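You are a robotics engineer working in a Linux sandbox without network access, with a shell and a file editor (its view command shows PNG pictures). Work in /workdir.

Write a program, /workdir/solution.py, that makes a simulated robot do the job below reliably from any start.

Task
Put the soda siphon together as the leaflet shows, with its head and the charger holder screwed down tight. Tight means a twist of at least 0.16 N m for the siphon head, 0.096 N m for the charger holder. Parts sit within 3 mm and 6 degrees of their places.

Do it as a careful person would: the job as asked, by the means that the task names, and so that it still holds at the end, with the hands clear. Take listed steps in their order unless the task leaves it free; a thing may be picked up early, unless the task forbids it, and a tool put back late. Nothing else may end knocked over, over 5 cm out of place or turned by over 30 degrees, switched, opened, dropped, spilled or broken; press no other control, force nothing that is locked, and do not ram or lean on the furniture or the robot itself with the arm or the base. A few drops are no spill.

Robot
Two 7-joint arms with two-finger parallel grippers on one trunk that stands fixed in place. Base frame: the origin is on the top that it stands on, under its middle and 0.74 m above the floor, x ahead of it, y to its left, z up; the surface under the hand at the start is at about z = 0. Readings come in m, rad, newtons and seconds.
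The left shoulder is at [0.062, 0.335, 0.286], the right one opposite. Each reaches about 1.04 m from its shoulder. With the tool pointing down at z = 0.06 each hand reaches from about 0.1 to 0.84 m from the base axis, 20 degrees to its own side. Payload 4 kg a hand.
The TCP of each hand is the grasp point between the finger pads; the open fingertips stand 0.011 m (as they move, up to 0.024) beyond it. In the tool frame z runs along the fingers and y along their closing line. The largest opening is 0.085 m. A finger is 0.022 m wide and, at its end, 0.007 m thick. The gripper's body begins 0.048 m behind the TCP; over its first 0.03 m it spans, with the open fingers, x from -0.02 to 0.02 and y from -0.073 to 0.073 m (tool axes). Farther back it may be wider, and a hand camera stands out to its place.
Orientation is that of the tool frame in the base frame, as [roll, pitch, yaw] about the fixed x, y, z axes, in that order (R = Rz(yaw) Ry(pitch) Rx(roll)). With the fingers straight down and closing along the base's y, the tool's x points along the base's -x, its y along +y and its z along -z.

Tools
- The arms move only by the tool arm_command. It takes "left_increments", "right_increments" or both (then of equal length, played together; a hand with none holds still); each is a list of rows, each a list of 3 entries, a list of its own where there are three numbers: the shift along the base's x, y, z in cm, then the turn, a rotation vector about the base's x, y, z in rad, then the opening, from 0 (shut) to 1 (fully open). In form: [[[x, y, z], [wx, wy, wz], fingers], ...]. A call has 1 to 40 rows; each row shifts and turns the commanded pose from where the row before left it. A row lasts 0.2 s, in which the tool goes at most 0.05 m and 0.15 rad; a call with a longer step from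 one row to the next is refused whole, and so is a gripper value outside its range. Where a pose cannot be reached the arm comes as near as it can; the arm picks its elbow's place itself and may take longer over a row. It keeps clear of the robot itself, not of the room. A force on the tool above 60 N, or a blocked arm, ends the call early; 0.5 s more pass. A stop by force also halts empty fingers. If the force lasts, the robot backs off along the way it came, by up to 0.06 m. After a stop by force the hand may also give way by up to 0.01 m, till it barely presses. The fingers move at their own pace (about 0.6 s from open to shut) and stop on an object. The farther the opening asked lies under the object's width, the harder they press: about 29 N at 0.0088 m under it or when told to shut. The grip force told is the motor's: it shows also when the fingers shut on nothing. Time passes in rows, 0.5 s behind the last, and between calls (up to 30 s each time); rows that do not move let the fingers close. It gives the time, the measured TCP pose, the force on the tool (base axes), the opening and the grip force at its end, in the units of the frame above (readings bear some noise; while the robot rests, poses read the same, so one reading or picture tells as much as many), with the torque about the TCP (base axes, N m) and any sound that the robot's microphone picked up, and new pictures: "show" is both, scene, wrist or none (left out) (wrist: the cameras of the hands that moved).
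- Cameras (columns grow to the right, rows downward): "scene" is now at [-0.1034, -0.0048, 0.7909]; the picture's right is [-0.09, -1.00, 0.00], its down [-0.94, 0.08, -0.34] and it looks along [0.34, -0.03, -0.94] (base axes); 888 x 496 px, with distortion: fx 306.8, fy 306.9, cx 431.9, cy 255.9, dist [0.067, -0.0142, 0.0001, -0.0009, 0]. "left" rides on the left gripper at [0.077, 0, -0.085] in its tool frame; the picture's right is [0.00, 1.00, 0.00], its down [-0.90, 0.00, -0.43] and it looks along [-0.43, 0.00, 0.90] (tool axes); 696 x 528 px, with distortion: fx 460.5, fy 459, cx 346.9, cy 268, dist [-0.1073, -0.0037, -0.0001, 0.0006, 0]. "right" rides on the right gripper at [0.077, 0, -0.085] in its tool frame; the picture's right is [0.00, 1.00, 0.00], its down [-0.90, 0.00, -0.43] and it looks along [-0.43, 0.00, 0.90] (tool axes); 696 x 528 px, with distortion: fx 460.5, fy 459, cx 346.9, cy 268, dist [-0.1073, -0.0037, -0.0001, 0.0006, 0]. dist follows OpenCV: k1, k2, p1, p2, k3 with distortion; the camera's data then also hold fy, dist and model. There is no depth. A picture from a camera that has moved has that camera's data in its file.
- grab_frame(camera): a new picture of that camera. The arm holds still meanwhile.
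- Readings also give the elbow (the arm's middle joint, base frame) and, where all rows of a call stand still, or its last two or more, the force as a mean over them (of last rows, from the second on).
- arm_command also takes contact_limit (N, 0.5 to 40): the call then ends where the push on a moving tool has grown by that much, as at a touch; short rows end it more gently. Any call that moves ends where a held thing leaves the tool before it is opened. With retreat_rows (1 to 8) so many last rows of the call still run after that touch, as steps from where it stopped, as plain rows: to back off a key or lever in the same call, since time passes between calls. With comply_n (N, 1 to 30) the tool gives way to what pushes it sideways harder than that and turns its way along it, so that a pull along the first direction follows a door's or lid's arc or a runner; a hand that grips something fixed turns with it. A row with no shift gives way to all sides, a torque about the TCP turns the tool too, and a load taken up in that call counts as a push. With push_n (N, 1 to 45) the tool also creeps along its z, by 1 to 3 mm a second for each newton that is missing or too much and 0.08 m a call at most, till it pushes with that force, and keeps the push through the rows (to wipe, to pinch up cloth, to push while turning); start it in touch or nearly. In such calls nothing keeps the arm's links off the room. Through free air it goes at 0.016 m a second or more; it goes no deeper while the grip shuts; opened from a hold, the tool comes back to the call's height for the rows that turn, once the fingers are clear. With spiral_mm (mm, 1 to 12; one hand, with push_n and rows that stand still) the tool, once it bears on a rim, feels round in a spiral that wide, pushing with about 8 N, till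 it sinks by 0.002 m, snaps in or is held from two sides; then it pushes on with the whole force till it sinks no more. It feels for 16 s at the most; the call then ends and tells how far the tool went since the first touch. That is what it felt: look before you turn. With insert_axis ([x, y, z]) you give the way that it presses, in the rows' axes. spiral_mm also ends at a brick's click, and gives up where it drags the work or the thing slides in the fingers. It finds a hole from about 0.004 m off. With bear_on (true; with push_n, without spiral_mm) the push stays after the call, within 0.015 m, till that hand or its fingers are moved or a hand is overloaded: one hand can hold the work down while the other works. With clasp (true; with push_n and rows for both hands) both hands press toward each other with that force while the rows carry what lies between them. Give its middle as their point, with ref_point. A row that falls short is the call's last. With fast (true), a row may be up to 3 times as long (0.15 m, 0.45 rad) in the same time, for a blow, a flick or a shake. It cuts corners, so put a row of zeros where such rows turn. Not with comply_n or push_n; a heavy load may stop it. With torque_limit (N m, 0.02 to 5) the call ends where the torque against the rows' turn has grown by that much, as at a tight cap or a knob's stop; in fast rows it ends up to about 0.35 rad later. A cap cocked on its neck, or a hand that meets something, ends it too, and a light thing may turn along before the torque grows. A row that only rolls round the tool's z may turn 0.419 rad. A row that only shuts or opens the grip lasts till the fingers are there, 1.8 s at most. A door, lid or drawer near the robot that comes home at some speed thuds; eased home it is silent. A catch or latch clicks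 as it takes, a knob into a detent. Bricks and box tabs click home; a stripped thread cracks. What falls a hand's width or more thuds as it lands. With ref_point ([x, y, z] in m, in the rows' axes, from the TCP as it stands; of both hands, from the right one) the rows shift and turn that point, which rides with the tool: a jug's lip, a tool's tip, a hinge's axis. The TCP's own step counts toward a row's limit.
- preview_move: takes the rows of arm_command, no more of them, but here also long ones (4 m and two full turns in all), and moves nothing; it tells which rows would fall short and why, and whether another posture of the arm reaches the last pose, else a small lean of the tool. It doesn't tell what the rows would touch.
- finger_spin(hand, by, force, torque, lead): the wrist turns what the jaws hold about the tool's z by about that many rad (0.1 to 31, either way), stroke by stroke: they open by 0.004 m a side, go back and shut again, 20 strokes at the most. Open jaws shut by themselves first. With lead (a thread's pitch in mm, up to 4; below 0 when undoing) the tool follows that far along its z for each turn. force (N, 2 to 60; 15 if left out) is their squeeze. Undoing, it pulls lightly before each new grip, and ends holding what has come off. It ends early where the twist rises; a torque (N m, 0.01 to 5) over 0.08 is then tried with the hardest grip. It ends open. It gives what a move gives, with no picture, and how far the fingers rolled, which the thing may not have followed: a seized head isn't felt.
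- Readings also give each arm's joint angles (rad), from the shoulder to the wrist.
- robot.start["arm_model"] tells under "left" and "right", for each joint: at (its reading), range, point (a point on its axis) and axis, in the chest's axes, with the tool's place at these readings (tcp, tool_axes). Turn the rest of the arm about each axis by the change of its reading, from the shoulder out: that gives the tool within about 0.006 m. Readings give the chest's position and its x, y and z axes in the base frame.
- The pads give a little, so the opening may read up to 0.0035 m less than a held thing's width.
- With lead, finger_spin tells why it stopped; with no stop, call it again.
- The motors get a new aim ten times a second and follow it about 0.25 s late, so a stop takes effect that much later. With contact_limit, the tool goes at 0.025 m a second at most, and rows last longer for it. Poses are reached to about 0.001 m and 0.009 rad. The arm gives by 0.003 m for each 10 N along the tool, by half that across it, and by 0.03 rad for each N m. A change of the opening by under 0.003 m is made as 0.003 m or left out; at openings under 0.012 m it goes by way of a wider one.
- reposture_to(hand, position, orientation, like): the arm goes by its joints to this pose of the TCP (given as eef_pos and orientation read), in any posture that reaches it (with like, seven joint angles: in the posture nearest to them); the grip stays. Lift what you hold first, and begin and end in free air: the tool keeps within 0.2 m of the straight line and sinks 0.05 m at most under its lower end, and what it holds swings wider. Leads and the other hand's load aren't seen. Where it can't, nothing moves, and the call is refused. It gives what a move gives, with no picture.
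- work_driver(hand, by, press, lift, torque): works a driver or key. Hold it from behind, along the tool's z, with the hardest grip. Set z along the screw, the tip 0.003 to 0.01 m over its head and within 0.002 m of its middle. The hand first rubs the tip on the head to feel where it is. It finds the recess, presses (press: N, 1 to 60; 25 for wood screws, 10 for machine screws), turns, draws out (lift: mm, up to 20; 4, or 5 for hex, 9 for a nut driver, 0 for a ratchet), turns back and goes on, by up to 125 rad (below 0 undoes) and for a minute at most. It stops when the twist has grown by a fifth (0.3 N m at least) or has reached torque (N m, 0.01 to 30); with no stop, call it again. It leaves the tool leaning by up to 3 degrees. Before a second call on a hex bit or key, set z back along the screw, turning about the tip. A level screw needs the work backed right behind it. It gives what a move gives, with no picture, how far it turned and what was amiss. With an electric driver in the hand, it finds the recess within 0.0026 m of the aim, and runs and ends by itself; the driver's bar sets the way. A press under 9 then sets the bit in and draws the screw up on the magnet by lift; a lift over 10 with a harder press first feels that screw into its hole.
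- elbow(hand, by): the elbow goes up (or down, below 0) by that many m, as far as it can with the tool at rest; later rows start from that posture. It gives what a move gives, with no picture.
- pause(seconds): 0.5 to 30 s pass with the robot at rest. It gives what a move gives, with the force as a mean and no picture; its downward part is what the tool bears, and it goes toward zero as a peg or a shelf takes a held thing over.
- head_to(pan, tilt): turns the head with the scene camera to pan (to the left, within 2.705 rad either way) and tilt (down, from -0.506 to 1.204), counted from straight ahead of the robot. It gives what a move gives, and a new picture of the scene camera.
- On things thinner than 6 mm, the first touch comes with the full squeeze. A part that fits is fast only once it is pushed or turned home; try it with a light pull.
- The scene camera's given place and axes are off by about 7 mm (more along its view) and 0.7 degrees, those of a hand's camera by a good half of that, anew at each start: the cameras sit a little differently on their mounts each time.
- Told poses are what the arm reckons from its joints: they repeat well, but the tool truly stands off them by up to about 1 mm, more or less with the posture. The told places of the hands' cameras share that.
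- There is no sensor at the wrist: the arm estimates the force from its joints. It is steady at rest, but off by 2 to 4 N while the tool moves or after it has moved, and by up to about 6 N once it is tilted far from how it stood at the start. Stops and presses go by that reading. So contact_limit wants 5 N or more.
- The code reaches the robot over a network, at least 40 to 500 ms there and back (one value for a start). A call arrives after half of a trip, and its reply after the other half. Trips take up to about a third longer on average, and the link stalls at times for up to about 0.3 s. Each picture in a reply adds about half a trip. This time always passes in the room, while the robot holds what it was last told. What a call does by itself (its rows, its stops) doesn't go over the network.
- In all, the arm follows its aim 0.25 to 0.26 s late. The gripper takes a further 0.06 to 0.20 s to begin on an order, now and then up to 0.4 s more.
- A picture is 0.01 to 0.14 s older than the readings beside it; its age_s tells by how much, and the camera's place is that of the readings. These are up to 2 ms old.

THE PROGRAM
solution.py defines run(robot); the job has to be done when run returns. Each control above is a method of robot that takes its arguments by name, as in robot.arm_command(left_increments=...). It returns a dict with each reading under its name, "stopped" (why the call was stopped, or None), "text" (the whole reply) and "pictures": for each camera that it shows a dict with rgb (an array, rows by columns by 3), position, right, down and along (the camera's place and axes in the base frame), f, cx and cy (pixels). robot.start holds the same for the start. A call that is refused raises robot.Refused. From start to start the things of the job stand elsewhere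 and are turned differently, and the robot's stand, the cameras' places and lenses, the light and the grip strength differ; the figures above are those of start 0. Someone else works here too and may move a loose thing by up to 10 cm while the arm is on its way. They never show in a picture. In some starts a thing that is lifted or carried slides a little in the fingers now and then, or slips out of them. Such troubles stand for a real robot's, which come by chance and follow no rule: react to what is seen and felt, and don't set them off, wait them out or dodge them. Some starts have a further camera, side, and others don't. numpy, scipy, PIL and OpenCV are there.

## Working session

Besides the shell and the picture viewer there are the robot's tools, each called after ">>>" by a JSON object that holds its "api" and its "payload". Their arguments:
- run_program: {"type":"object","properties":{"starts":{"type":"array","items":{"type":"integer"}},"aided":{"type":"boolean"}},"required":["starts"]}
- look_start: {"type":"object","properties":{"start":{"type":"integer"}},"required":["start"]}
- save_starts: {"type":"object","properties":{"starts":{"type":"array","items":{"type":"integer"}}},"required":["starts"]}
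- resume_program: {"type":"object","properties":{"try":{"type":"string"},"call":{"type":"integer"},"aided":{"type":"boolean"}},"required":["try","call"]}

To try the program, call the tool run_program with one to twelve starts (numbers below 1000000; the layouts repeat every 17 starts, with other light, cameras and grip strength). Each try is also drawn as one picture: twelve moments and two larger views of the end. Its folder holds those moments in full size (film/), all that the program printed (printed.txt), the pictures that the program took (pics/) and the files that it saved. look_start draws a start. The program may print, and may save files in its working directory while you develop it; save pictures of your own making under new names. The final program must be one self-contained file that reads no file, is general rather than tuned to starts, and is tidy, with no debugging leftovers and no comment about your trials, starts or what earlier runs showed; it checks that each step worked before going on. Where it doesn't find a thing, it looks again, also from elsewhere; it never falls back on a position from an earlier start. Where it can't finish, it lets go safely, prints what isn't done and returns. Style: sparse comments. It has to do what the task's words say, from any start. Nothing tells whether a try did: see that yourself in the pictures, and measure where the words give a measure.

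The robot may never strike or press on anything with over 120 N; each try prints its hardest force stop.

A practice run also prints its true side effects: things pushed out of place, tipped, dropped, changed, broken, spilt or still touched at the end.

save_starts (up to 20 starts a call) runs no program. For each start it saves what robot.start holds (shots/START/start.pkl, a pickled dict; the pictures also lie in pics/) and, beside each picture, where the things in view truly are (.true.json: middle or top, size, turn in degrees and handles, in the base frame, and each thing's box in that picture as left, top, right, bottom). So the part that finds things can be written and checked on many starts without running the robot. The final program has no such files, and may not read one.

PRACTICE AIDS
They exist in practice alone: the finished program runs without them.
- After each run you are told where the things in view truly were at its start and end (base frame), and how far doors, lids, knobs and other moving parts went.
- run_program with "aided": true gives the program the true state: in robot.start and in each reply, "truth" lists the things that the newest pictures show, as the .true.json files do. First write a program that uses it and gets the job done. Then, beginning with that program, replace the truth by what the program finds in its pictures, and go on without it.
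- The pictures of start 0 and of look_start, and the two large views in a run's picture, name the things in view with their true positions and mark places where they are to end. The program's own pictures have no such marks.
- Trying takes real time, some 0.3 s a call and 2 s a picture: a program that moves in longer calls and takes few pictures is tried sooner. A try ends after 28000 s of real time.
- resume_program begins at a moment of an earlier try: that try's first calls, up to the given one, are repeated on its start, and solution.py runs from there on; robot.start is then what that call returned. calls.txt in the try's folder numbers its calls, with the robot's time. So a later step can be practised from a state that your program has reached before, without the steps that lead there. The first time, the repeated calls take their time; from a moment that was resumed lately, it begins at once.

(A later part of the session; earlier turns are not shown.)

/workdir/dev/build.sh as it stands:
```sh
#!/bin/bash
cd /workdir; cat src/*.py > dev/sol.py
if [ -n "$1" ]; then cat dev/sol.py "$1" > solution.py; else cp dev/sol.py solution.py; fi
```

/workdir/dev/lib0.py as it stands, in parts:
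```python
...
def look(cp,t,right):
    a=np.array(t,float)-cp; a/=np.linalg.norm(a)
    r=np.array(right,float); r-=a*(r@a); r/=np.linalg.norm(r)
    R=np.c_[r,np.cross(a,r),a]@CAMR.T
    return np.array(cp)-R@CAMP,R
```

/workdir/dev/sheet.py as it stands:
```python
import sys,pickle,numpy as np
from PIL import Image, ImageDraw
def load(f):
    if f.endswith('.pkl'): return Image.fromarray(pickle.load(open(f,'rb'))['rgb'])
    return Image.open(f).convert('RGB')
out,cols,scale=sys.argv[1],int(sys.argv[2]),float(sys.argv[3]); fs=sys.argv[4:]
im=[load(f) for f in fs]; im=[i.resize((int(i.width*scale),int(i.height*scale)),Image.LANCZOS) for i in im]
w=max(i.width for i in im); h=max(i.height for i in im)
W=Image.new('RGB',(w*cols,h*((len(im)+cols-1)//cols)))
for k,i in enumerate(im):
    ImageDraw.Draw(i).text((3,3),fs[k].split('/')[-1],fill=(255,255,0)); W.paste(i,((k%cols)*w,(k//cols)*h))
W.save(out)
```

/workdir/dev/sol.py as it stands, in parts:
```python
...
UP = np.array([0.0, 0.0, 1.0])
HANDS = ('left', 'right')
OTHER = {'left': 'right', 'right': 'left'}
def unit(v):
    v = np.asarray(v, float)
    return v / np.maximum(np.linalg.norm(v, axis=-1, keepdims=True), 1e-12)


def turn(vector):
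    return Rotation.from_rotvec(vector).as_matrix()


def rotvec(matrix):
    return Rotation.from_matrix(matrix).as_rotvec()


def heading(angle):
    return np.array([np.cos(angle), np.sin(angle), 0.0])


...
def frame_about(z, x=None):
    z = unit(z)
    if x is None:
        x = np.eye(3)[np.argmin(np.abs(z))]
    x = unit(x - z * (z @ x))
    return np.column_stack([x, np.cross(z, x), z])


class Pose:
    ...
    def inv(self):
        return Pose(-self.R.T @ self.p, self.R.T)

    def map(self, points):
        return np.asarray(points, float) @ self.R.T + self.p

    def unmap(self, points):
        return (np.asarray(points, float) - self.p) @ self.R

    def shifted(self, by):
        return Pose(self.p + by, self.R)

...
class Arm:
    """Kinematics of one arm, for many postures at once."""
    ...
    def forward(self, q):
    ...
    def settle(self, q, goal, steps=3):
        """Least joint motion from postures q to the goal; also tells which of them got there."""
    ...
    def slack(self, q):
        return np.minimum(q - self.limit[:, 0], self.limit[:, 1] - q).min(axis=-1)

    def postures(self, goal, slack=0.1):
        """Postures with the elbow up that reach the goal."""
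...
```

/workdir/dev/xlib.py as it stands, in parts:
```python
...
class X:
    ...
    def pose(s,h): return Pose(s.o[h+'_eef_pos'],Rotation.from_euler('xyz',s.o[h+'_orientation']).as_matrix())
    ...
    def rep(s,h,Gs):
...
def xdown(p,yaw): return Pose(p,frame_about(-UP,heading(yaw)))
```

View /workdir/pics/a.png

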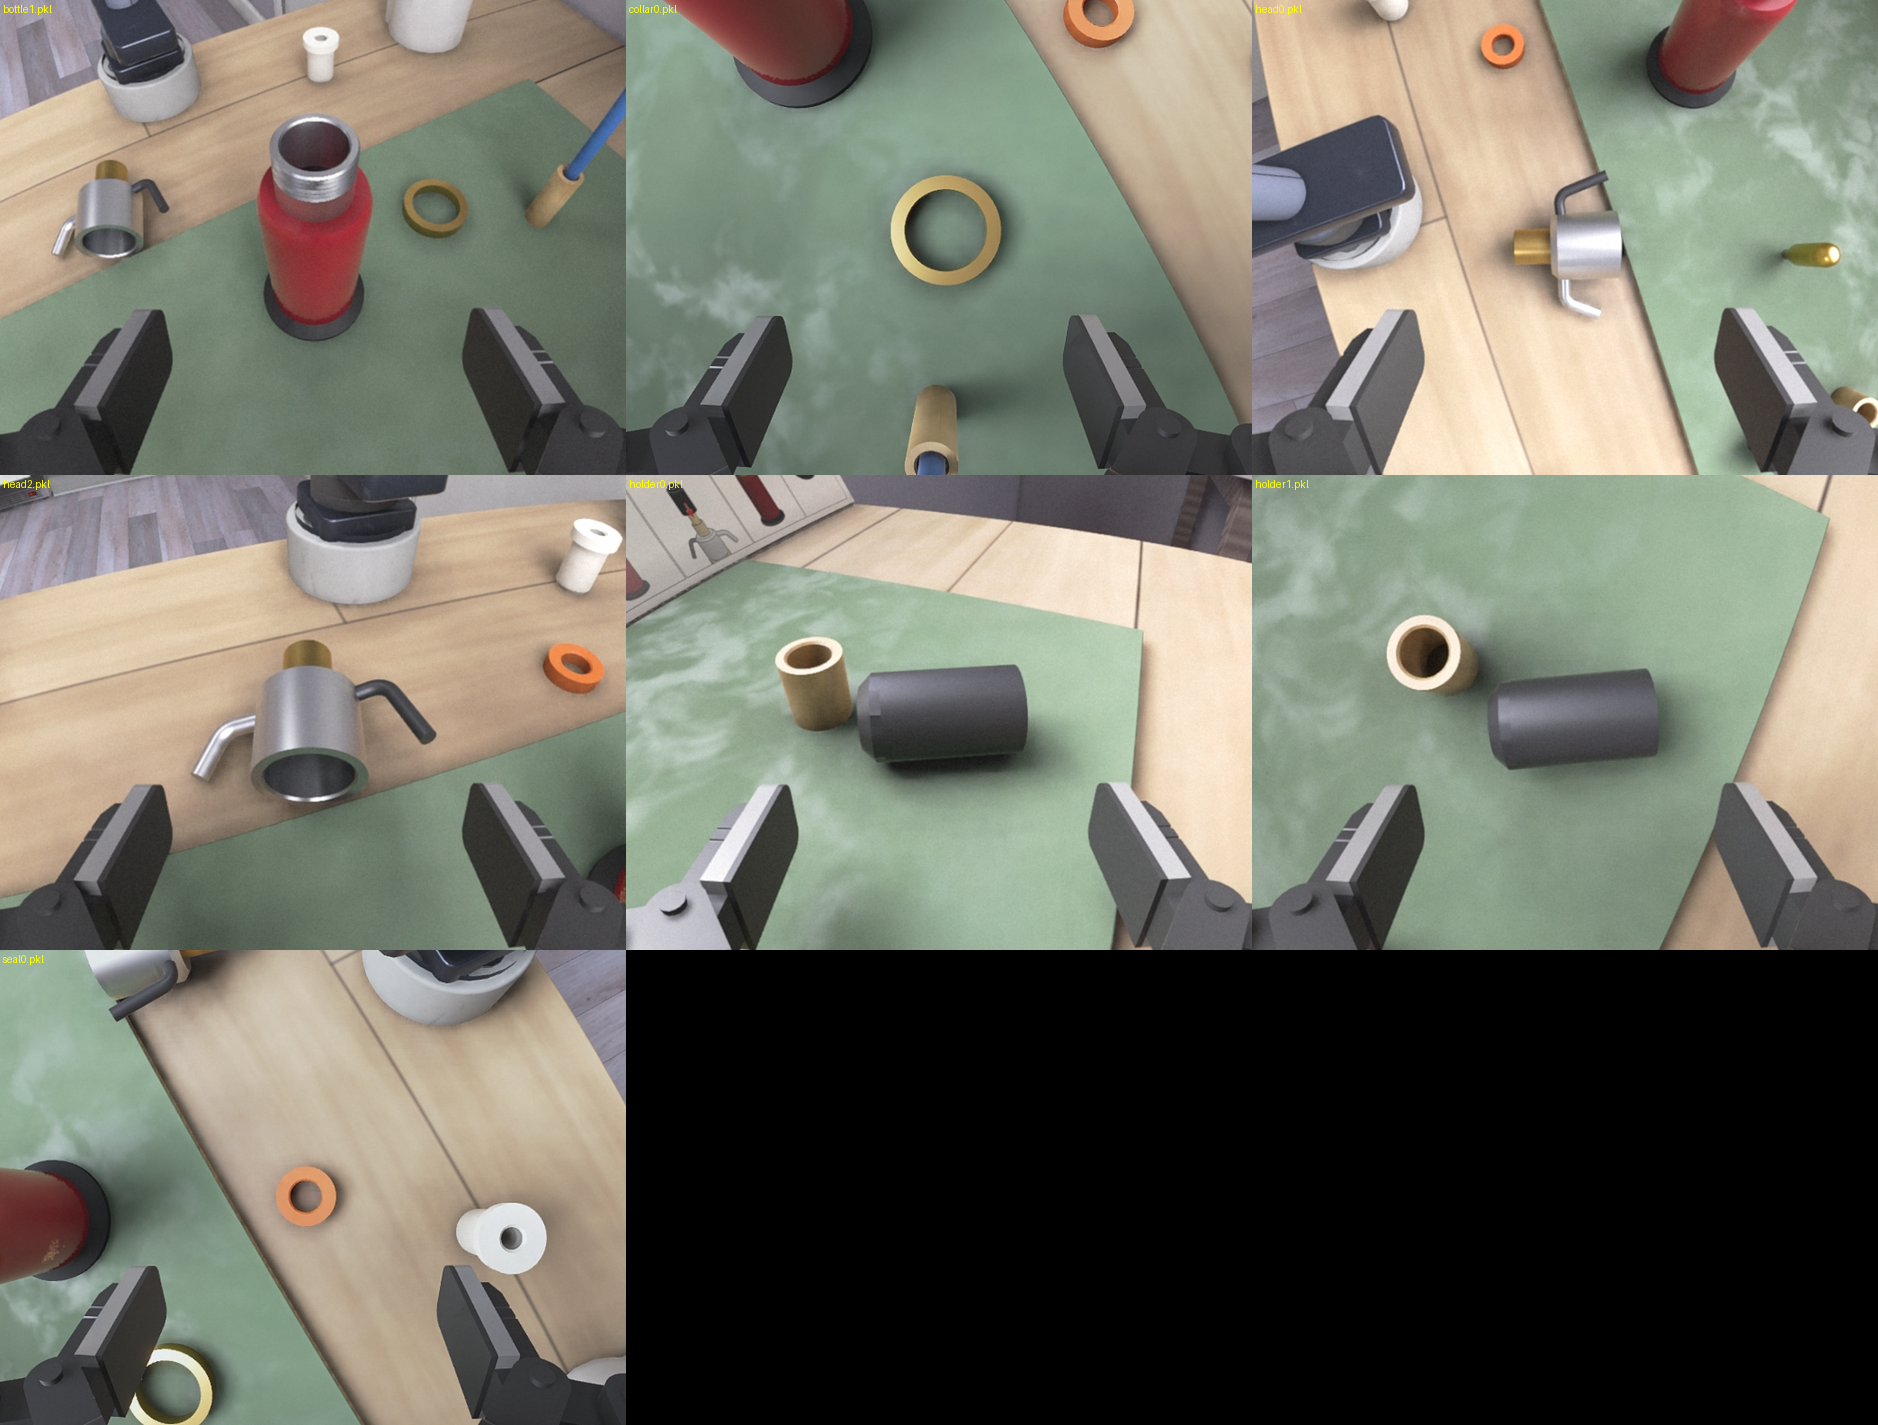

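```bash
cd /workdir; cat dev/xlib.py > dev/e.py; cat >> dev/e.py <<'EOF'
def run(robot):
    x=X(robot); r=np.radians
    def pv(h,Gs):
        P=x.pose(h); rows=[]
        for G in Gs:
            rows.append([list((G.p-P.p)*100),list(rotvec(G.R@P.R.T)),1]); P=G
        o=robot.preview_move(**{h+'_increments':rows}); return o
    o=pv('right',[xdown((0.2,0,0.3),np.pi),xdown((0.2,0,0.02),np.pi)]); print(o)
    o=pv('right',[xdown((0.1,0,0.3),np.pi),xdown((0.1,0,0.02),np.pi)]); print(o)
    o=pv('right',[xdown((0.16,0,0.3),np.pi)]+[xdown((0.16,0,z),np.pi) for z in np.arange(0.28,0,-0.04)]); print(o)
    x.rep('right',[xdown((0.3,0,0.3),0)])
    for xx in (0.08,0.10,0.12,0.14):
        o=pv('right',[xdown((xx,0,0.3),0)]+[xdown((xx,0,z),0) for z in np.arange(0.28,0,-0.04)]); print(xx,o['text'])
EOF
dev/build.sh dev/e.py
```

```text
(no output)
```

>>> {"api": "run_program", "payload": {"starts": [4]}}

```text
start 4: the program ran to its end; ended at 11 s after 8 calls; force stops 0; side effects: none; picture: runs/006_start4/film.png
truly, at the start (base frame, m): siphon bottle middle [0.3, 0.028, 0.09], turned -146.0 degrees; neck collar middle [0.286, 0.155, 0.015], turned -88.0 degrees; level sleeve middle [0.073, 0.168, 0.025], turned 102.0 degrees; riser tube middle [0.337, 0.232, 0.091], turned -90.0 degrees; rubber seal middle [0.155, 0.095, 0.005], turned -130.0 degrees; soda charger middle [0.324, -0.148, 0.042], turned -65.0 degrees; siphon head middle [0.153, -0.083, 0.025], turned -108.0 degrees; charger holder middle [0.277, -0.289, 0.027], turned 113.0 degrees; green work board middle [0.357, -0.028, 0.035], turned -90.0 degrees
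truly, at the end (base frame, m): siphon bottle middle [0.3, 0.028, 0.09], turned -146.0 degrees; neck collar middle [0.286, 0.155, 0.015], turned -88.0 degrees; level sleeve middle [0.073, 0.168, 0.025], turned 102.0 degrees; riser tube middle [0.337, 0.232, 0.091], turned -90.0 degrees; rubber seal middle [0.155, 0.095, 0.005], turned -130.0 degrees; soda charger middle [0.324, -0.148, 0.042], turned -65.0 degrees; siphon head middle [0.153, -0.083, 0.025], turned -108.0 degrees; charger holder middle [0.277, -0.289, 0.027], turned 113.0 degrees; green work board middle [0.357, -0.028, 0.035], turned -90.0 degrees
{'stopped': None, 'text': 'every row is in reach', 'every row is in reach': '', 'pictures': {}}
{'stopped': None, 'text': "right hand would fall short: row 2 (row 2: the arm would meet the robot's body; short by 0.041 m and 0.0 rad; no clear posture reaches the last pose from here; it does with the tool turned by [-0.192, 0.192, 0.0] rad about the base axes)", 'right hand would fall short': "row 2 (row 2: the arm would meet the robot's body; short by 0.041 m and 0.0 rad; no clear posture reaches the last pose from here; it does with the tool turned by [-0.192, 0.192, 0.0] rad about the base axes)", 'pictures': {}}
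{'stopped': None, 'text': 'every row is in reach', 'every row is in reach': '', 'pictures': {}}
rep right [0.3 0.  0.3] err [-0.2 -0.2  0.1] [-0.002  0.004  0.003] None dq [-0.  0. -0. -0.  0.  0.  0.] 10.6
0.08 right hand would fall short: row 9 (row 9: the arm would meet the robot's body; short by 0.011 m and 0.0 rad; no clear posture reaches the last pose from here; it does with the tool turned by [-0.192, 0.192, 0.0] rad about the base axes)
0.1 every row is in reach
0.12 every row is in reach
0.14 every row is in reach
```

```bash
cd /workdir/runs; cat $(ls -d * | tail -1)/printed.txt
```

```text
{'stopped': None, 'text': 'every row is in reach', 'every row is in reach': '', 'pictures': {}}
{'stopped': None, 'text': "right hand would fall short: row 2 (row 2: the arm would meet the robot's body; short by 0.041 m and 0.0 rad; no clear posture reaches the last pose from here; it does with the tool turned by [-0.192, 0.192, 0.0] rad about the base axes)", 'right hand would fall short': "row 2 (row 2: the arm would meet the robot's body; short by 0.041 m and 0.0 rad; no clear posture reaches the last pose from here; it does with the tool turned by [-0.192, 0.192, 0.0] rad about the base axes)", 'pictures': {}}
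{'stopped': None, 'text': 'every row is in reach', 'every row is in reach': '', 'pictures': {}}
rep right [0.3 0.  0.3] err [-0.2 -0.2  0.1] [-0.002  0.004  0.003] None dq [-0.  0. -0. -0.  0.  0.  0.] 10.6
0.08 right hand would fall short: row 9 (row 9: the arm would meet the robot's body; short by 0.011 m and 0.0 rad; no clear posture reaches the last pose from here; it does with the tool turned by [-0.192, 0.192, 0.0] rad about the base axes)
0.1 every row is in reach
0.12 every row is in reach
0.14 every row is in reach
```

```bash
cd /workdir/dev; python3 -c "
from sol import *; from geo import *
import glob
np.set_printoptions(precision=2,suppress=True,linewidth=150)
s=L('../shots/4/start.pkl'); A={h:Arm(s,h) for h in HANDS}
N=np.array([[0,1,0],[-0.9025,0,-0.4307],[-0.4307,0,0.9025]]).T
def rep(n,p,r,h):
    T=Pose(r[h+'_eef_pos'],Rotation.from_euler('xyz',r[h+'_orientation']).as_matrix()); C=Pose(p['position'],RC(p))
    M=T.inv()@C; F=A[h].pose(r[h+'_joint angles']); M2=F.inv()@C
    print(n,h,M.p*1000,rotvec(M.R@N.T)*1000,'| fk',M2.p*1000,rotvec(M2.R@N.T)*1000)
for f in sorted(glob.glob('../runs/00[45]*/*.pkl')):
    p=L(f); r=p['read']
    h=min(HANDS,key=lambda h:abs(np.linalg.norm(p['position']-r[h+'_eef_pos'])-0.1145))
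    rep(f[-12:],p,r,h)
for k in range(6):
    s=L(f'../shots/{k}/start.pkl')
    for h in HANDS: rep(k,s['pictures'][h],s,h)
"
```

```text
tart4/f0.pkl left [ 76.7   -0.66 -84.45] [-0.3  -0.09 -0.3 ] | fk [ 76.78  -0.38 -84.42] [-1.78  1.38 -0.55]
tart4/f5.pkl left [ 77.06  -0.7  -84.55] [-1.02 -0.28 -0.36] | fk [ 76.92  -0.45 -84.51] [-0.74  1.05 -0.69]
rt4/g0-1.pkl right [ 76.89   0.09 -84.58] [-0.72  0.78  0.23] | fk [ 76.67   0.63 -83.72] [-2.3  -2.13  0.51]
rt4/g1-1.pkl right [ 76.46   0.19 -84.93] [1.23 1.87 0.05] | fk [ 76.57   0.21 -84.3 ] [ 0.13 -1.23 -0.31]
tart4/g2.pkl right [ 76.99  -0.13 -84.83] [-0.92  1.02 -0.28] | fk [ 77.16   0.3  -84.09] [-0.77 -0.35 -1.18]
tart4/g3.pkl right [ 76.99   0.04 -84.83] [ 0.86  0.97 -0.05] | fk [ 77.25   0.3  -84.05] [-0.99 -0.4  -0.96]
tart4/g4.pkl right [ 76.99  -0.06 -84.83] [ 0.86  0.97 -0.05] | fk [ 77.25   0.3  -84.05] [-0.99 -0.4  -0.96]
tart4/m0.pkl right [ 76.88   0.23 -84.49] [ 0.26 -0.05  0.62] | fk [ 76.99   0.02 -84.5 ] [ 0.19 -0.78 -0.64]
tart4/m1.pkl right [ 76.68   0.04 -84.26] [-0.89 -0.18 -0.06] | fk [ 76.67   0.15 -83.81] [-1.84 -2.22 -0.95]
tart4/m2.pkl right [ 76.65   0.17 -84.41] [ 0.11  0.64 -0.1 ] | fk [ 76.23  -0.27 -83.65] [-0.85 -0.89 -2.  ]
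/bottle1.pkl right [ 77.1   -0.24 -84.34] [ 0.46 -1.32 -0.23] | fk [ 76.77  -0.17 -84.09] [-0.31 -0.71 -1.33]
/collar0.pkl left [ 76.69  -0.3  -84.6 ] [-3.3   2.4  -1.72] | fk [ 76.31  -0.21 -84.71] [-3.91  2.14 -1.  ]
t4/head0.pkl right [ 76.71  -0.09 -84.39] [ 0.25  0.56 -0.52] | fk [ 76.71  -0.76 -84.46] [ 0.73 -0.36 -1.31]
t4/head2.pkl right [ 76.26  -0.36 -84.78] [ 1.61 10.42 -1.23] | fk [ 76.7   -0.35 -84.93] [ 0.17 11.05 -2.35]
/holder0.pkl right [ 76.63   0.27 -84.57] [ 1.14 -2.6  -0.43] | fk [ 76.61   0.03 -84.39] [ 0.08 -2.63 -1.58]
/holder1.pkl right [ 76.77   0.04 -84.29] [-1.47 -0.12  0.22] | fk [ 76.42  -0.28 -84.2 ] [ 0.72 -0.77 -0.53]
t4/seal0.pkl left [ 76.83  -0.72 -84.44] [-0.15  0.95  0.72] | fk [ 76.96  -0.52 -84.41] [ 0.18  0.85 -0.53]
0 left [ 76.7   0.4 -84.6] [ 0.39  0.   -0.77] | fk [ 76.77   0.85 -84.61] [-0.45 -0.45 -1.55]
0 right [ 76.73  -0.19 -84.65] [ 0.91  1.37 -1.32] | fk [ 76.88  -0.29 -84.78] [ 0.08 -2.42 -1.91]
1 left [ 77.06   0.04 -84.61] [-0.72  1.23  0.38] | fk [ 76.96   0.18 -84.44] [-0.75 -0.9   0.36]
1 right [ 76.9   -0.03 -84.5 ] [-1.    0.9   0.04] | fk [ 77.16   0.07 -84.81] [-0.25 -2.46 -0.17]
2 left [ 77.3    0.42 -84.7 ] [ 1.09 -0.67 -0.51] | fk [ 77.41   0.79 -84.51] [-0.97 -0.16 -0.99]
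2 right [ 76.43  -0.09 -84.55] [ 1.13  0.12 -0.69] | fk [ 76.59  -0.09 -84.17] [ 0.28 -2.25 -2.13]
3 left [ 77.43  -0.6  -84.36] [0.52 1.33 0.88] | fk [ 77.35   0.06 -84.28] [-1.4   0.9   0.95]
3 right [ 76.83  -0.03 -84.55] [-0.02  1.1   1.29] | fk [ 76.98   0.01 -84.64] [-0.81 -1.45 -0.43]
4 left [ 76.5   -0.66 -84.4 ] [-0.44  0.45 -0.72] | fk [ 76.91  -0.14 -84.19] [ 0.23  2.27 -1.14]
4 right [ 77.27  -0.21 -84.45] [-0.29 -1.11 -0.56] | fk [ 77.35   0.02 -83.97] [0.48 1.11 0.1 ]
5 left [ 77.19   0.31 -84.72] [0.01 0.88 0.31] | fk [ 77.67   0.25 -84.53] [ 0.44  1.8  -0.51]
5 right [ 76.8   -0.08 -84.6 ] [-0.8   0.76  0.28] | fk [ 77.04   0.01 -84.49] [ 0.18 -1.02 -1.75]
```

```bash
cd /workdir; cat > src/30_shapes.py <<'EOF'


# ---------------------------------------------------------------- shapes

ORIGIN = Pose(np.zeros(3), np.eye(3))


def box_distance(over):
    return np.linalg.norm(np.maximum(over, 0), axis=-1) + np.minimum(over.max(axis=-1), 0)


class Lathe:
    """A body of revolution. The profile runs up its outside in rows of radius, height (mm) and colour."""

    def __init__(self, profile):
        self.corner = np.array([row[:2] for row in profile], float) / 1000
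        self.colour = [row[2] for row in profile]
        self.step = np.roll(self.corner, -1, axis=0) - self.corner
        self.normal = unit(self.step[:, ::-1] * [1, -1])
        self.solid = (self.corner[:, 0] > 0) | (self.step[:, 0] != 0)
        self.outer = np.flatnonzero(self.step[:, 1] > 0)
        self.middle = np.array([0, 0, (self.corner[:, 1].min() + self.corner[:, 1].max()) / 2])
        self.bound = np.linalg.norm(self.corner - self.middle[1:], axis=1).max()

    def distance(self, points):
        r, z = np.hypot(points[:, 0], points[:, 1])[:, None], points[:, 2:]
        low, step = self.corner[self.outer], self.step[self.outer]
        radius = np.maximum(low[:, 0], low[:, 0] + step[:, 0])
        over = np.stack([r - radius, np.abs(z - low[:, 1] - step[:, 1] / 2) - step[:, 1] / 2], axis=-1)
        return box_distance(over).min(axis=1)

    def hides(self, eye, points):
        ray = eye - points
        corner, step = self.corner[self.solid], self.step[self.solid]
        rise = np.where(np.abs(step[:, 1]) < 2e-5, 2e-5, step[:, 1])
        slope = step[:, 0] / rise
        r0 = corner[:, 0] + slope * (points[:, 2:] - corner[:, 1])
        r1 = slope * ray[:, 2:]
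        a = (ray[:, :2] ** 2).sum(axis=1)[:, None] - r1 ** 2
        b = (points[:, :2] * ray[:, :2]).sum(axis=1)[:, None] - r0 * r1
        root = b ** 2 - a * ((points[:, :2] ** 2).sum(axis=1)[:, None] - r0 ** 2)
        t = (-b + np.sqrt(np.abs(root)) * np.array([-1, 1])[:, None, None]) / np.where(a == 0, 1e-15, a)
        share = (points[:, 2:] + t * ray[:, 2:] - corner[:, 1]) / rise
        beyond = 0.0012 / np.linalg.norm(ray, axis=1)[:, None]
        return ((root > 0) & (t > beyond) & (t < 1) & (share >= 0) & (share <= 1)).any(axis=(0, 2))

    def outline(self, eye, spacing):
        points, tangents = [], []
        far, bearing = np.hypot(eye[0], eye[1]) + 1e-9, np.arctan2(eye[1], eye[0])
        for i, (r, z) in enumerate(self.corner):
            before, after = self.normal[i - 1], self.normal[i]
            if r > 0:
                angle = np.linspace(0, 2 * np.pi, max(8, int(2 * np.pi * r / spacing)), endpoint=False)
                view = np.stack([far * np.cos(angle - bearing) - r, np.full(len(angle), eye[2] - z)], axis=1)
                seen = np.stack([view @ before > 0, view @ after > 0])
                sharp = before @ after < 0.75 or self.colour[i] != self.colour[i - 1]
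                angle = angle[seen.any(axis=0) if sharp else seen[0] != seen[1]]
                points.append(np.stack([r * np.cos(angle), r * np.sin(angle), np.full(len(angle), z)], axis=1))
                tangents.append(np.stack([-np.sin(angle), np.cos(angle), 0 * angle], axis=1))
            cosine = (r - after[1] * (eye[2] - z) / after[0]) / far if after[0] > 0.05 else 2
            if abs(cosine) < 1:
                n = max(1, round(np.linalg.norm(self.step[i]) / spacing))
                for angle in bearing + np.arccos(cosine) * np.array([-1, 1]):
                    plane = np.array([heading(angle), UP])
                    points.append((self.corner[i] + np.outer((np.arange(n) + 0.5) / n, self.step[i])) @ plane)
                    tangents.append(np.tile(unit(self.step[i] @ plane), (n, 1)))
        return np.vstack(points), np.vstack(tangents)

    def surface(self, spacing):
        points, normals, colours = [], [], []
        for i in np.flatnonzero(self.solid):
            n = max(1, round(np.linalg.norm(self.step[i]) / spacing))
            for r, z in self.corner[i] + np.outer((np.arange(n) + 0.5) / n, self.step[i]):
                for angle in np.linspace(0, 2 * np.pi, max(4, int(2 * np.pi * r / spacing)), endpoint=False):
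                    points.append(r * heading(angle) + z * UP)
                    normals.append(self.normal[i, 0] * heading(angle) + self.normal[i, 1] * UP)
                    colours.append(self.colour[i])
        return np.array(points), np.array(normals), np.array(colours)


class Block:
    def __init__(self, low, high):
        low, high = np.array(low, float), np.array(high, float)
        self.middle, self.half = (low + high) / 2, np.abs(high - low) / 2
        self.bound = np.linalg.norm(self.half)

    def distance(self, points):
        return box_distance(np.abs(points - self.middle) - self.half)

    def hides(self, eye, points):
        ray = eye - points + 1e-12
        t = (self.middle - points + self.half * np.array([-1, 1])[:, None, None]) / ray
        enter, leave = t.min(axis=0).max(axis=1), t.max(axis=0).min(axis=1)
        return (enter < leave) & (enter < 1) & (leave * np.linalg.norm(ray, axis=1) > 0.0012)


class Shape:
    """Lathes and blocks, each with its pose."""

    def __init__(self, *pieces):
        self.pieces = [piece if isinstance(piece, tuple) else (piece, ORIGIN) for piece in pieces]

    def at(self, pose):
        return Shape(*[(piece, pose @ place) for piece, place in self.pieces])

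    def __add__(self, other):
        return Shape(*self.pieces, *other.pieces)

    def distance(self, points, limit=0.15):
        flat = points.reshape(-1, 3)
        best = np.full(len(flat), limit)
        for piece, place in self.pieces:
            near = ((flat - place.map(piece.middle)) ** 2).sum(axis=1) < (piece.bound + limit) ** 2
            if near.any():
                best[near] = np.minimum(best[near], piece.distance(place.unmap(flat[near])))
        return best.reshape(points.shape[:-1])

    def hides(self, eye, points):
        hidden = np.zeros(len(points), bool)
        ray = unit(points - eye)
        for piece, place in self.pieces:
            to = place.map(piece.middle) - eye
            near = ~hidden & (to @ to - (ray @ to) ** 2 < piece.bound ** 2)
            if near.any():
                hidden[near] = piece.hides(place.unmap(eye), place.unmap(points[near]))
        return hidden

    def outline(self, eye, spacing):
        """Points on the edges and silhouettes that can be seen from the eye, and their directions."""
        found = [(piece.outline(place.unmap(eye), spacing), place) for piece, place in self.pieces]
        points = np.vstack([place.map(p) for (p, _), place in found])
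        tangents = np.vstack([t @ place.R.T for (_, t), place in found])
        seen = ~self.hides(eye, points) & (np.abs((unit(points - eye) * tangents).sum(axis=1)) < 0.95)
        return points[seen], tangents[seen]

    def surface(self, spacing):
        found = [(piece.surface(spacing), place) for piece, place in self.pieces]
        return (np.vstack([place.map(s[0]) for s, place in found]), np.vstack([s[1] @ place.R.T for s, place in found]),
                np.concatenate([s[2] for s, _ in found]))


def rod(a, b, radius, colour='dark'):
    """A cylinder between two points; all in mm."""
    a, b = np.array(a, float), np.array(b, float)
    length = np.linalg.norm(b - a)
    profile = [(0, 0, colour), (radius, 0, colour), (radius, length, colour), (0, length, colour)]
    return Lathe(profile), Pose(a / 1000, frame_about(b - a))


def painted(colour, *corners):
    return [(r, z, colour) for r, z in corners]


class Kind:
    """A kind of part: its shape, and its grips as (height, width) in mm."""

    def __init__(self, name, profile, grips, extras=()):
        self.name = name
        self.body = Lathe(profile)
        self.shape = Shape(self.body, *extras)
        self.round = not extras
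        self.grips = np.array(grips) / 1000
        self.radius, self.height = self.body.corner.max(axis=0)
        self.skin = self.shape.surface(0.004)
        self.hull = self.shape.surface(0.009)[0]
        rims = [r * heading(a) + z * UP for r, z in self.body.corner for a in np.arange(24) * np.pi / 12]
        self.hull = np.vstack([self.hull[self.shape.distance(self.hull) > -0.002], rims])


BOTTLE = Kind('bottle', painted('dark', (0, 0), (38, 0), (38, 4), (36, 6)) + painted('red', (30, 6), (30, 120), (27, 127))
              + painted('steel', (19, 131), (19, 162), (15.5, 162), (15.5, 10), (0, 10)), [(150, 38), (90, 60)])
COLLAR = Kind('collar', painted('brass', (20.5, 0), (27, 0), (27, 11), (20.5, 11)), [(5.5, 54)])
SLEEVE = Kind('sleeve', painted('white', (6, 0), (14.5, 0), (14.5, 44), (18.5, 44), (18.5, 50), (6, 50)), [(47, 37)])
TUBE = Kind('tube', painted('blue', (0, 0), (5, 0), (5, 155), (9, 155), (9, 164), (0, 164)), [(159.5, 18)])
SEAL = Kind('seal', painted('orange', (9.75, 0), (18, 0), (18, 10), (9.75, 10)), [(5, 36)])
HEAD = Kind('head', painted('steel', (20, 0), (26, 0), (26, 50), (22, 54)) + painted('brass', (13, 54), (13, 78), (10, 78), (10, 54), (0, 54))
            + painted('steel', (0, 45), (20, 45)), [(68, 26)],
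            [rod((26, 0, 44), (45, 0, 44), 5, 'steel'), rod((45, 0, 44), (57, 0, 20), 5, 'steel'),
             rod((-26, 0, 48), (-42, 0, 48), 4), rod((-42, 0, 48), (-57, 0, 15), 4)])
CHARGER = Kind('charger', painted('brass', (0, 0), (4.5, 0), (4.5, 10), (9, 17), (9, 58), (6, 63.5), (0, 65)), [(48, 18)])
HOLDER = Kind('holder', painted('dark', (13.5, 0), (18, 0), (18, 56), (13, 62), (0, 62), (0, 58), (13.5, 58)), [(42, 36)])
KINDS = (BOTTLE, COLLAR, SLEEVE, TUBE, SEAL, HEAD, CHARGER, HOLDER)

SPAN = 0.085
MOUNT = Pose([0.07685, 0, -0.08455], np.array([[0, 1, 0], [-0.9025, 0, -0.4307], [-0.4307, 0, 0.9025]]).T)


def fingertip(opening):
    """How far the fingertips stand beyond the TCP."""
    return np.sqrt(0.0571 ** 2 - (opening / 2 - 0.005) ** 2) - 0.0325


def hand_balls(opening):
    """The hand as balls (x, y, z, radius) in the tool frame."""
    y, tip = opening / 2, fingertip(opening)
    finger = [(x, y + out, tip - back, 0) for x in (-0.011, 0, 0.011) for out in (0, 0.007) for back in (0, 0.01, 0.022)]
    finger += [(0, y + 0.007, tip - 0.025, 0.009), (0, y + 0.011, tip - 0.044, 0.013), (0, 0.036 + y / 2, -0.048, 0.016),
               (0, 0.054, -0.072, 0.02), (0, 0.022, -0.066, 0.021), (0.066, 0.028, -0.163, 0.025)]
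    body = [(0, 0, -0.068, 0.021), (0, 0, -0.105, 0.04), (0, 0, -0.14, 0.042), (0, 0, -0.18, 0.043),
            (0.083, 0, -0.098, 0.023), (0.055, 0, -0.112, 0.014), (0.066, 0, -0.163, 0.025), (-0.043, 0, -0.1, 0.024)]
    finger = np.array(finger)
    return np.vstack([finger, finger * [1, -1, 1, 1], body])


TABLE = Block((-2, -2, -0.2), (2, 2, 0))
POST = Shape(rod((0, 0, 0), (0, 0, 55), 53), rod((0, 0, 100), (-175, 0, 790), 20),
             Block((-0.09, -0.034, 0.085), (0.08, 0.03, 0.104)), Block((-0.04, -0.035, 0), (0.04, 0.035, 0.09)),
             Block((-0.19, -0.05, 0.75), (-0.08, 0.05, 0.85)))
BOARD = Block((-0.16, -0.4, 0), (0.16, 0.4, 0.009))
BOARD_TOP = 0.009
# Walls, window sill and leaflet, in the frame of the work board.
SURROUNDS = Shape(Block((0.36, -2, 0), (1, 2, 2)), Block((-2, 0.595, 0), (2, 1, 2)),
                  Block((0.3, -2, 0.25), (1, 2, 2)), Block((0.165, -0.63, 0), (0.4, -0.04, 0.275)))
EOF
cat > src/40_motion.py <<'EOF'


# ---------------------------------------------------------------- motion

class Setback(Exception):
    """A step did not work; it can be tried again after a new look."""


def link_balls(points):
    """Balls along the links of many postures: upper arm first, then forearm and wrist."""
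    runs = [(1, 3, 8, 0.055), (3, 5, 6, 0.05), (5, 6, 3, 0.048)]
    centres = [points[:, a] + (points[:, b] - points[:, a]) * i / n for a, b, n, _ in runs for i in range(n)]
    radii = np.concatenate([np.full(n, r) for _, _, n, r in runs])
    radii[[0, 8, 14]] = 0.07, 0.068, 0.058
    return np.stack(centres, axis=1), radii


class Body:
    """Moves the two arms clear of the things in the room."""
    PARK = np.array([0, 0.1, 0, 1.1, 0, 1.9, 2.0])

    def __init__(self, robot):
        self.robot = robot
        self.reading = dict(robot.start)
        self.arm = {hand: Arm(robot.start, hand) for hand in HANDS}
        self.aim = {hand: self.pose(hand) for hand in HANDS}
        self.asked = {hand: SPAN for hand in HANDS}
        self.load = {hand: np.empty((0, 3)) for hand in HANDS}
        bases = [rod(np.r_[arm.point[0, :2], 0] * 1000, np.r_[arm.point[0, :2], 0.25] * 1000, 50) for arm in self.arm.values()]
        self.frame = POST + Shape(*bases)

    def pose(self, hand):
        return Pose(self.reading[hand + '_eef_pos'], Rotation.from_euler('xyz', self.reading[hand + '_orientation']).as_matrix())

    def joints(self, hand):
        return np.array(self.reading[hand + '_joint angles'])

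    def opening(self, hand):
        return self.reading[hand + '_opening']

    def force(self, hand):
        return np.array(self.reading[hand + '_contact_force'])

    def call(self, name, **arguments):
        reply = getattr(self.robot, name)(**arguments)
        self.reading.update(reply)
        return reply

    def balls(self, hand, opening=None):
        load = self.load[hand]
        return np.vstack([hand_balls(self.opening(hand) if opening is None else opening), np.c_[load, np.zeros(len(load))]])

    def standing(self, hand):
        """The balls that an arm now fills."""
        centres, radii = link_balls(self.arm[hand].forward(self.joints(hand)[None])[0])
        balls = hand_balls(self.opening(hand))
        return np.vstack([np.c_[centres[0], radii], np.c_[self.pose(hand).map(balls[:, :3]), balls[:, 3]]])

    def gaps(self, hand, postures, room, balls=None, alone=False):
        """For each posture the least clearance of the links, and of the hand's balls if given."""
        points, _, p, R = self.arm[hand].forward(postures)
        centres, radii = link_balls(points)
        upper, upper_radii = centres[:, :7], radii[:7]
        if balls is not None:
            centres = np.concatenate([centres, balls[:, :3] @ R.transpose(0, 2, 1) + p[:, None]], axis=1)
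            radii = np.r_[radii, balls[:, 3]]
        gap = (room.distance(centres[:, 3:]) - radii[3:]).min(axis=1)
        ends, end_radii = centres[:, 14:, None], radii[14:, None]
        gap = np.minimum(gap, (np.linalg.norm(ends - upper[:, None], axis=-1) - end_radii - upper_radii).min(axis=(1, 2)))
        other = self.standing(OTHER[hand])
        other = other[:1] if alone else other[other[:, 3] > 0]
        apart = np.linalg.norm(centres[:, :, None] - other[:, :3], axis=-1) - radii[:, None] - other[:, 3]
        return np.minimum(gap, apart.min(axis=(1, 2)))

    def strain(self, hand, postures):
        """How awkward each posture is, counting the way there."""
        arm = self.arm[hand]
        elbow = arm.forward(postures)[0][:, 3, 2]
        way = np.abs(postures - self.joints(hand))
        tight = np.maximum(0.45 - arm.slack(postures), 0)
        return 0.1 * way.sum(axis=1) + 0.25 * way[:, :3].max(axis=1) + 4 * (0.7 - elbow) + 8 * tight ** 2 + 0.5 * (postures[:, 5] < 0)

    def follow(self, hand, poses, room, start=None, alone=False, margin=0.012):
        """The easiest posture at the first pose from which the arm can go through them all, and its strain."""
        arm = self.arm[hand]
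        first = arm.postures(poses[0]) if start is None else start[None]
        q, cost = first, np.zeros(len(first))
        for pose in poses:
            if not len(q):
                return None, np.inf
            q, reached = arm.settle(q, pose)
            gap = self.gaps(hand, q, room, alone=alone)
            keep = reached & (arm.slack(q) > 0.07) & (gap > margin)
            cost = np.maximum(cost, self.strain(hand, q) + 20 * np.maximum(0.05 - gap, 0))
            first, q, cost = first[keep], q[keep], cost[keep]
        return (first[cost.argmin()], cost.min()) if len(q) else (None, np.inf)

    def line(self, hand, goal, opening=None, step=0.035, rest=0, **options):
        """Moves the tool straight to the goal. Returns why it stopped early, if it did."""
        if opening is not None:
            self.asked[hand] = float(np.clip(opening, 0, SPAN))
        shift, spin = goal.p - self.aim[hand].p, rotvec(goal.R @ self.aim[hand].R.T)
        n = int(np.clip(np.ceil(max(np.linalg.norm(shift) / step, np.linalg.norm(spin) / 0.12)), 1, 40 - rest))
        grip = self.asked[hand] / SPAN
        rows = [[list(100 * shift / n), list(spin / n), grip]] * n + [[[0, 0, 0], [0, 0, 0], grip]] * rest
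        stopped = self.call('arm_command', **{hand + '_increments': rows}, **options)['stopped']
        short = np.linalg.norm(self.pose(hand).p - goal.p) > 0.008 and np.linalg.norm(self.force(hand)) < 10
        self.aim[hand] = self.pose(hand) if stopped or short else goal
        return stopped or ('fell short' if short else None)

    def grip(self, hand, opening):
        self.line(hand, self.aim[hand], opening)
        return self.opening(hand)

    def passable(self, hand, a, b, room, balls, margin):
        n = int(np.abs(b - a).max() / 0.05) + 2
        way = a + np.linspace(0, 1, n)[:, None] * (b - a)
        gap = self.gaps(hand, way, room, balls)
        p = self.arm[hand].forward(way)[2]
        away = np.minimum(np.linalg.norm(p - p[0], axis=1) * 0.2 + gap[0], np.linalg.norm(p - p[-1], axis=1) * 0.2 + gap[-1])
        return bool((gap > np.minimum(margin, away - 0.003)).all())

    def route(self, hand, goal, room):
        """Postures to pass on the way to the goal, by the shortest clear way through a few raised ones."""
        arm, start, balls = self.arm[hand], self.joints(hand), self.balls(hand)
        if self.passable(hand, start, goal, room, balls, 0.03):
            return [goal]
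        nodes = [start, goal]
        for q in (start, goal, (start + goal) / 2):
            pose = arm.pose(q)
            for shift in (0.08 * UP, 0.2 * UP, -0.07 * pose.axis, [0.1, 0, 0.1], [0.15, -0.5 * pose.p[1], 0.4 - pose.p[2]]):
                raised, reached = arm.settle(q[None], pose.shifted(shift), steps=6)
                if reached[0] and arm.slack(raised[0]) > 0.05:
                    nodes.append(raised[0])
            nodes += [np.r_[self.PARK[:6], q[6]], np.r_[self.PARK[:4], q[4:]], np.r_[q[0], 0.1, q[2], 1.1, q[4:]]]
        nodes = np.array(nodes)
        nodes = np.vstack([nodes[:2], nodes[2:][self.gaps(hand, nodes[2:], room, balls) > 0.02]])
        length = np.abs(nodes[:, None] - nodes).max(axis=2) + 0.3
        for margin in (0.03, 0.012):
            ways, done = [(0.0, [0])], set()
            while ways:
                ways.sort(key=lambda way: way[0] + length[way[1][-1], 1] * (way[1][-1] != 1))
                cost, way = ways.pop(0)
                if way[-1] in done or (len(way) > 1 and not self.passable(hand, nodes[way[-2]], nodes[way[-1]], room, balls, margin)):
                    continue
                if way[-1] == 1:
                    return list(nodes[way[1:]])
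                done.add(way[-1])
                ways += [(cost + length[way[-1], i], way + [i]) for i in range(len(nodes)) if i not in done]
        raise Setback(f'no clear way for the {hand} arm')

    def swing_to(self, hand, q, depth=0):
        """Goes by the joints, in stages that keep the tool near a straight line."""
        arm, start = self.arm[hand], self.joints(hand)
        share = np.linspace(0, 1, 9)[:, None]
        p = arm.forward(start + share * (q - start))[2]
        bent = np.linalg.norm(p - p[0] - share * (p[-1] - p[0]), axis=1).max() > 0.15
        if not bent and p[:, 2].min() > min(p[0, 2], p[-1, 2]) - 0.035:
            goal = arm.pose(q)
            try:
                reply = self.call('reposture_to', hand=hand, position=list(goal.p), like=list(q),
                                  orientation=list(Rotation.from_matrix(goal.R).as_euler('xyz')))
                self.aim[hand] = self.pose(hand) if reply['stopped'] else goal
                if reply['stopped']:
                    raise Setback(reply['stopped'])
                return
            except self.robot.Refused:
                pass
        if depth == 3:
            raise Setback(f'the {hand} arm finds no way')
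        self.swing_to(hand, (start + q) / 2, depth + 1)
        self.swing_to(hand, q, depth + 1)

    def travel(self, hand, q, room):
        if np.abs(q - self.joints(hand)).max() > 0.01:
            for via in self.route(hand, q, room):
                self.swing_to(hand, via)

    def park(self, hand, room):
        self.travel(hand, np.r_[self.PARK[:6], self.joints(hand)[6]], room)
EOF
cat > dev/e.py <<'EOF'

import pickle,time
np.set_printoptions(precision=3,suppress=True,linewidth=170)
NAMES={'siphon bottle':BOTTLE,'neck collar':COLLAR,'level sleeve':SLEEVE,'riser tube':TUBE,'rubber seal':SEAL,'siphon head':HEAD,'soda charger':CHARGER,'charger holder':HOLDER}
def run(robot):
    b=Body(robot); T={t['name']:t for t in robot.start['truth']}
    board=Pose(np.r_[T['green work board']['centre'][:2],0],np.eye(3))
    room=b.frame+Shape(TABLE)+(SURROUNDS+Shape(BOARD)).at(board)
    for n,k in NAMES.items():
        c=np.array(T[n]['centre'])*1000; r=T[n]['size'][0]*500 if T[n]['tilt']<30 else max(T[n]['size'])*500
        room=room+Shape(rod((c[0],c[1],0),(c[0],c[1],T[n]['foot_top_z'][1]*1000),r))
    def snap(h,tag):
        o=robot.grab_frame(camera=h); p=dict(o['pictures'][h]); p['truth']=T; p['hand']=h
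        p['read']={k:v for k,v in b.reading.items() if k not in('pictures','truth','text')}
        pickle.dump(p,open(f'{tag}.pkl','wb'))
    def view(t,d,hands,leans=(0,0.25,0.5),avoid=None):
        best=(np.inf,)
        for h in hands:
            for lean in leans:
                for az in (np.arange(8)*np.pi/4 if lean else [0]):
                    for yaw in np.arange(8)*np.pi/4:
                        R=turn(lean*heading(az))@frame_about(-UP,heading(yaw))
                        if avoid is not None and R[:,0]@avoid>0.1: continue
                        G=Pose(t-d*R[:,2],R); hb=b.balls(h)
                        if (room.distance(G.map(hb[:,:3]))-hb[:,3]).min()<0.025: continue
                        eye=(G@MOUNT).p
                        if room.hides(eye,(t+0.06*unit(eye-t))[None])[0]: continue
                        q,c=b.follow(h,[G],room,alone=True)
                        c+=2*lean
                        if c<best[0]: best=(c,h,q,G)
            if best[0]<1.2: break
        return best
    t0=time.time()
    for h in HANDS: b.park(h,room)
    snap('scene','scene')
    for h,s in (('left',1),('right',-1)):
        for i,y in enumerate((0.1,0.32)):
            c,_,q,G=view(np.array([0.24,board.p[1]+s*y,0]),0.3,[h]); b.travel(h,q,room); snap(h,f'survey_{h}{i}')
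            if i==0:
                for w in (0.0,0.04,0.085): b.grip(h,w); snap(h,f'finger_{h}{int(w*1000)}')
        b.park(h,room)
    last=None
    for n,k in NAMES.items():
        t=np.array(T[n]['centre']); t[2]=max(t[2],T[n]['foot_top_z'][1]-0.04); av=None
        for i in range(2):
            r=view(t,0.11,sorted(HANDS,key=lambda h:h!=last),avoid=av)
            if len(r)==1: print('no view',n); continue
            c,h,q,G=r; av=G.R[:,0]
            if last and h!=last: b.park(last,room)
            last=h
            try: b.travel(h,q,room)
            except Setback as e: print(n,e); continue
            snap(h,f'{k.name}{i}'); print(n,h,round(c,2),G.axis,b.reading['clock'],round(time.time()-t0),np.abs(q-b.joints(h)).max().round(2))
EOF
dev/build.sh dev/e.py
```

```text
(no output)
```

>>> {"api": "run_program", "payload": {"starts": [0], "aided": true}}

```text
start 0: the program ran to its end; ended at 148 s after 73 calls; force stops 0; side effects: none; picture: runs/007_start0/film.png
truly, at the start (base frame, m): siphon bottle middle [0.237, 0.035, 0.09], turned -127.0 degrees; neck collar middle [0.207, 0.147, 0.015], turned -90.0 degrees; level sleeve middle [0.111, 0.183, 0.017], turned -74.0 degrees; riser tube middle [0.287, 0.282, 0.091], turned -90.0 degrees; rubber seal middle [0.062, 0.227, 0.005], turned -118.0 degrees; soda charger middle [0.265, -0.262, 0.042], turned -79.0 degrees; siphon head middle [0.19, -0.164, 0.034], turned 95.0 degrees; charger holder middle [0.094, 0.003, 0.018], turned 118.0 degrees; green work board middle [0.307, 0.022, 0.035], turned -90.0 degrees; siphon leaflet middle [0.577, -0.368, 0.133], turned -90.0 degrees
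truly, at the end (base frame, m): siphon bottle middle [0.237, 0.035, 0.09], turned -127.0 degrees; neck collar middle [0.207, 0.147, 0.015], turned -90.0 degrees; level sleeve middle [0.111, 0.183, 0.017], turned -74.0 degrees; riser tube middle [0.287, 0.282, 0.091], turned -90.0 degrees; rubber seal middle [0.062, 0.227, 0.005], turned -118.0 degrees; soda charger middle [0.265, -0.262, 0.042], turned -79.0 degrees; siphon head middle [0.19, -0.164, 0.034], turned 95.0 degrees; charger holder middle [0.094, 0.003, 0.018], turned 118.0 degrees; green work board middle [0.307, 0.022, 0.035], turned -90.0 degrees
siphon bottle left 0.52 [ 0.  0. -1.] 38.3 29 0.02
siphon bottle left 0.16 [ 0.  0. -1.] 44.1 33 0.07
neck collar left 0.98 [-0.247  0.    -0.969] 48.6 36 0.01
neck collar left 1.05 [-0.247  0.    -0.969] 59.5 42 0.04
level sleeve right 1.14 [ 0.  0. -1.] 69.4 48 0.06
level sleeve right 0.72 [ 0.  0. -1.] 80.4 55 0.01
riser tube right 0.96 [ 0.175  0.175 -0.969] 83.8 58 0.0
riser tube right 0.98 [ 0.175  0.175 -0.969] 89.5 62 0.03
rubber seal right 1.02 [ 0.     0.247 -0.969] 95.9 66 0.06
rubber seal right 0.93 [ 0.     0.247 -0.969] 107.5 73 0.02
siphon head right 0.99 [-0.175 -0.175 -0.969] 114.7 78 0.01
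siphon head right 0.78 [-0.175 -0.175 -0.969] 120.4 82 0.05
soda charger right 0.79 [-0.175 -0.175 -0.969] 122.8 84 0.01
soda charger right 0.78 [-0.175 -0.175 -0.969] 128.5 87 0.01
charger holder left 2.0 [-0.339  0.339 -0.878] 137.5 93 0.07
charger holder left 1.73 [-0.339  0.339 -0.878] 148.3 99 0.01
```

```bash
cd /workdir; sed -i "s/snap(h,f'{k.name}{i}'); print(.*/snap(h,f'{k.name}{i}')/" dev/e.py; dev/build.sh dev/e.py; cd runs/007_start0; python3 ../../dev/sheet.py ../../pics/a.png 5 0.55 survey*.pkl finger_left*.pkl {bottle,collar,sleeve,tube,seal,head,charger,holder}?.pkl
```

```text
(no output)
```

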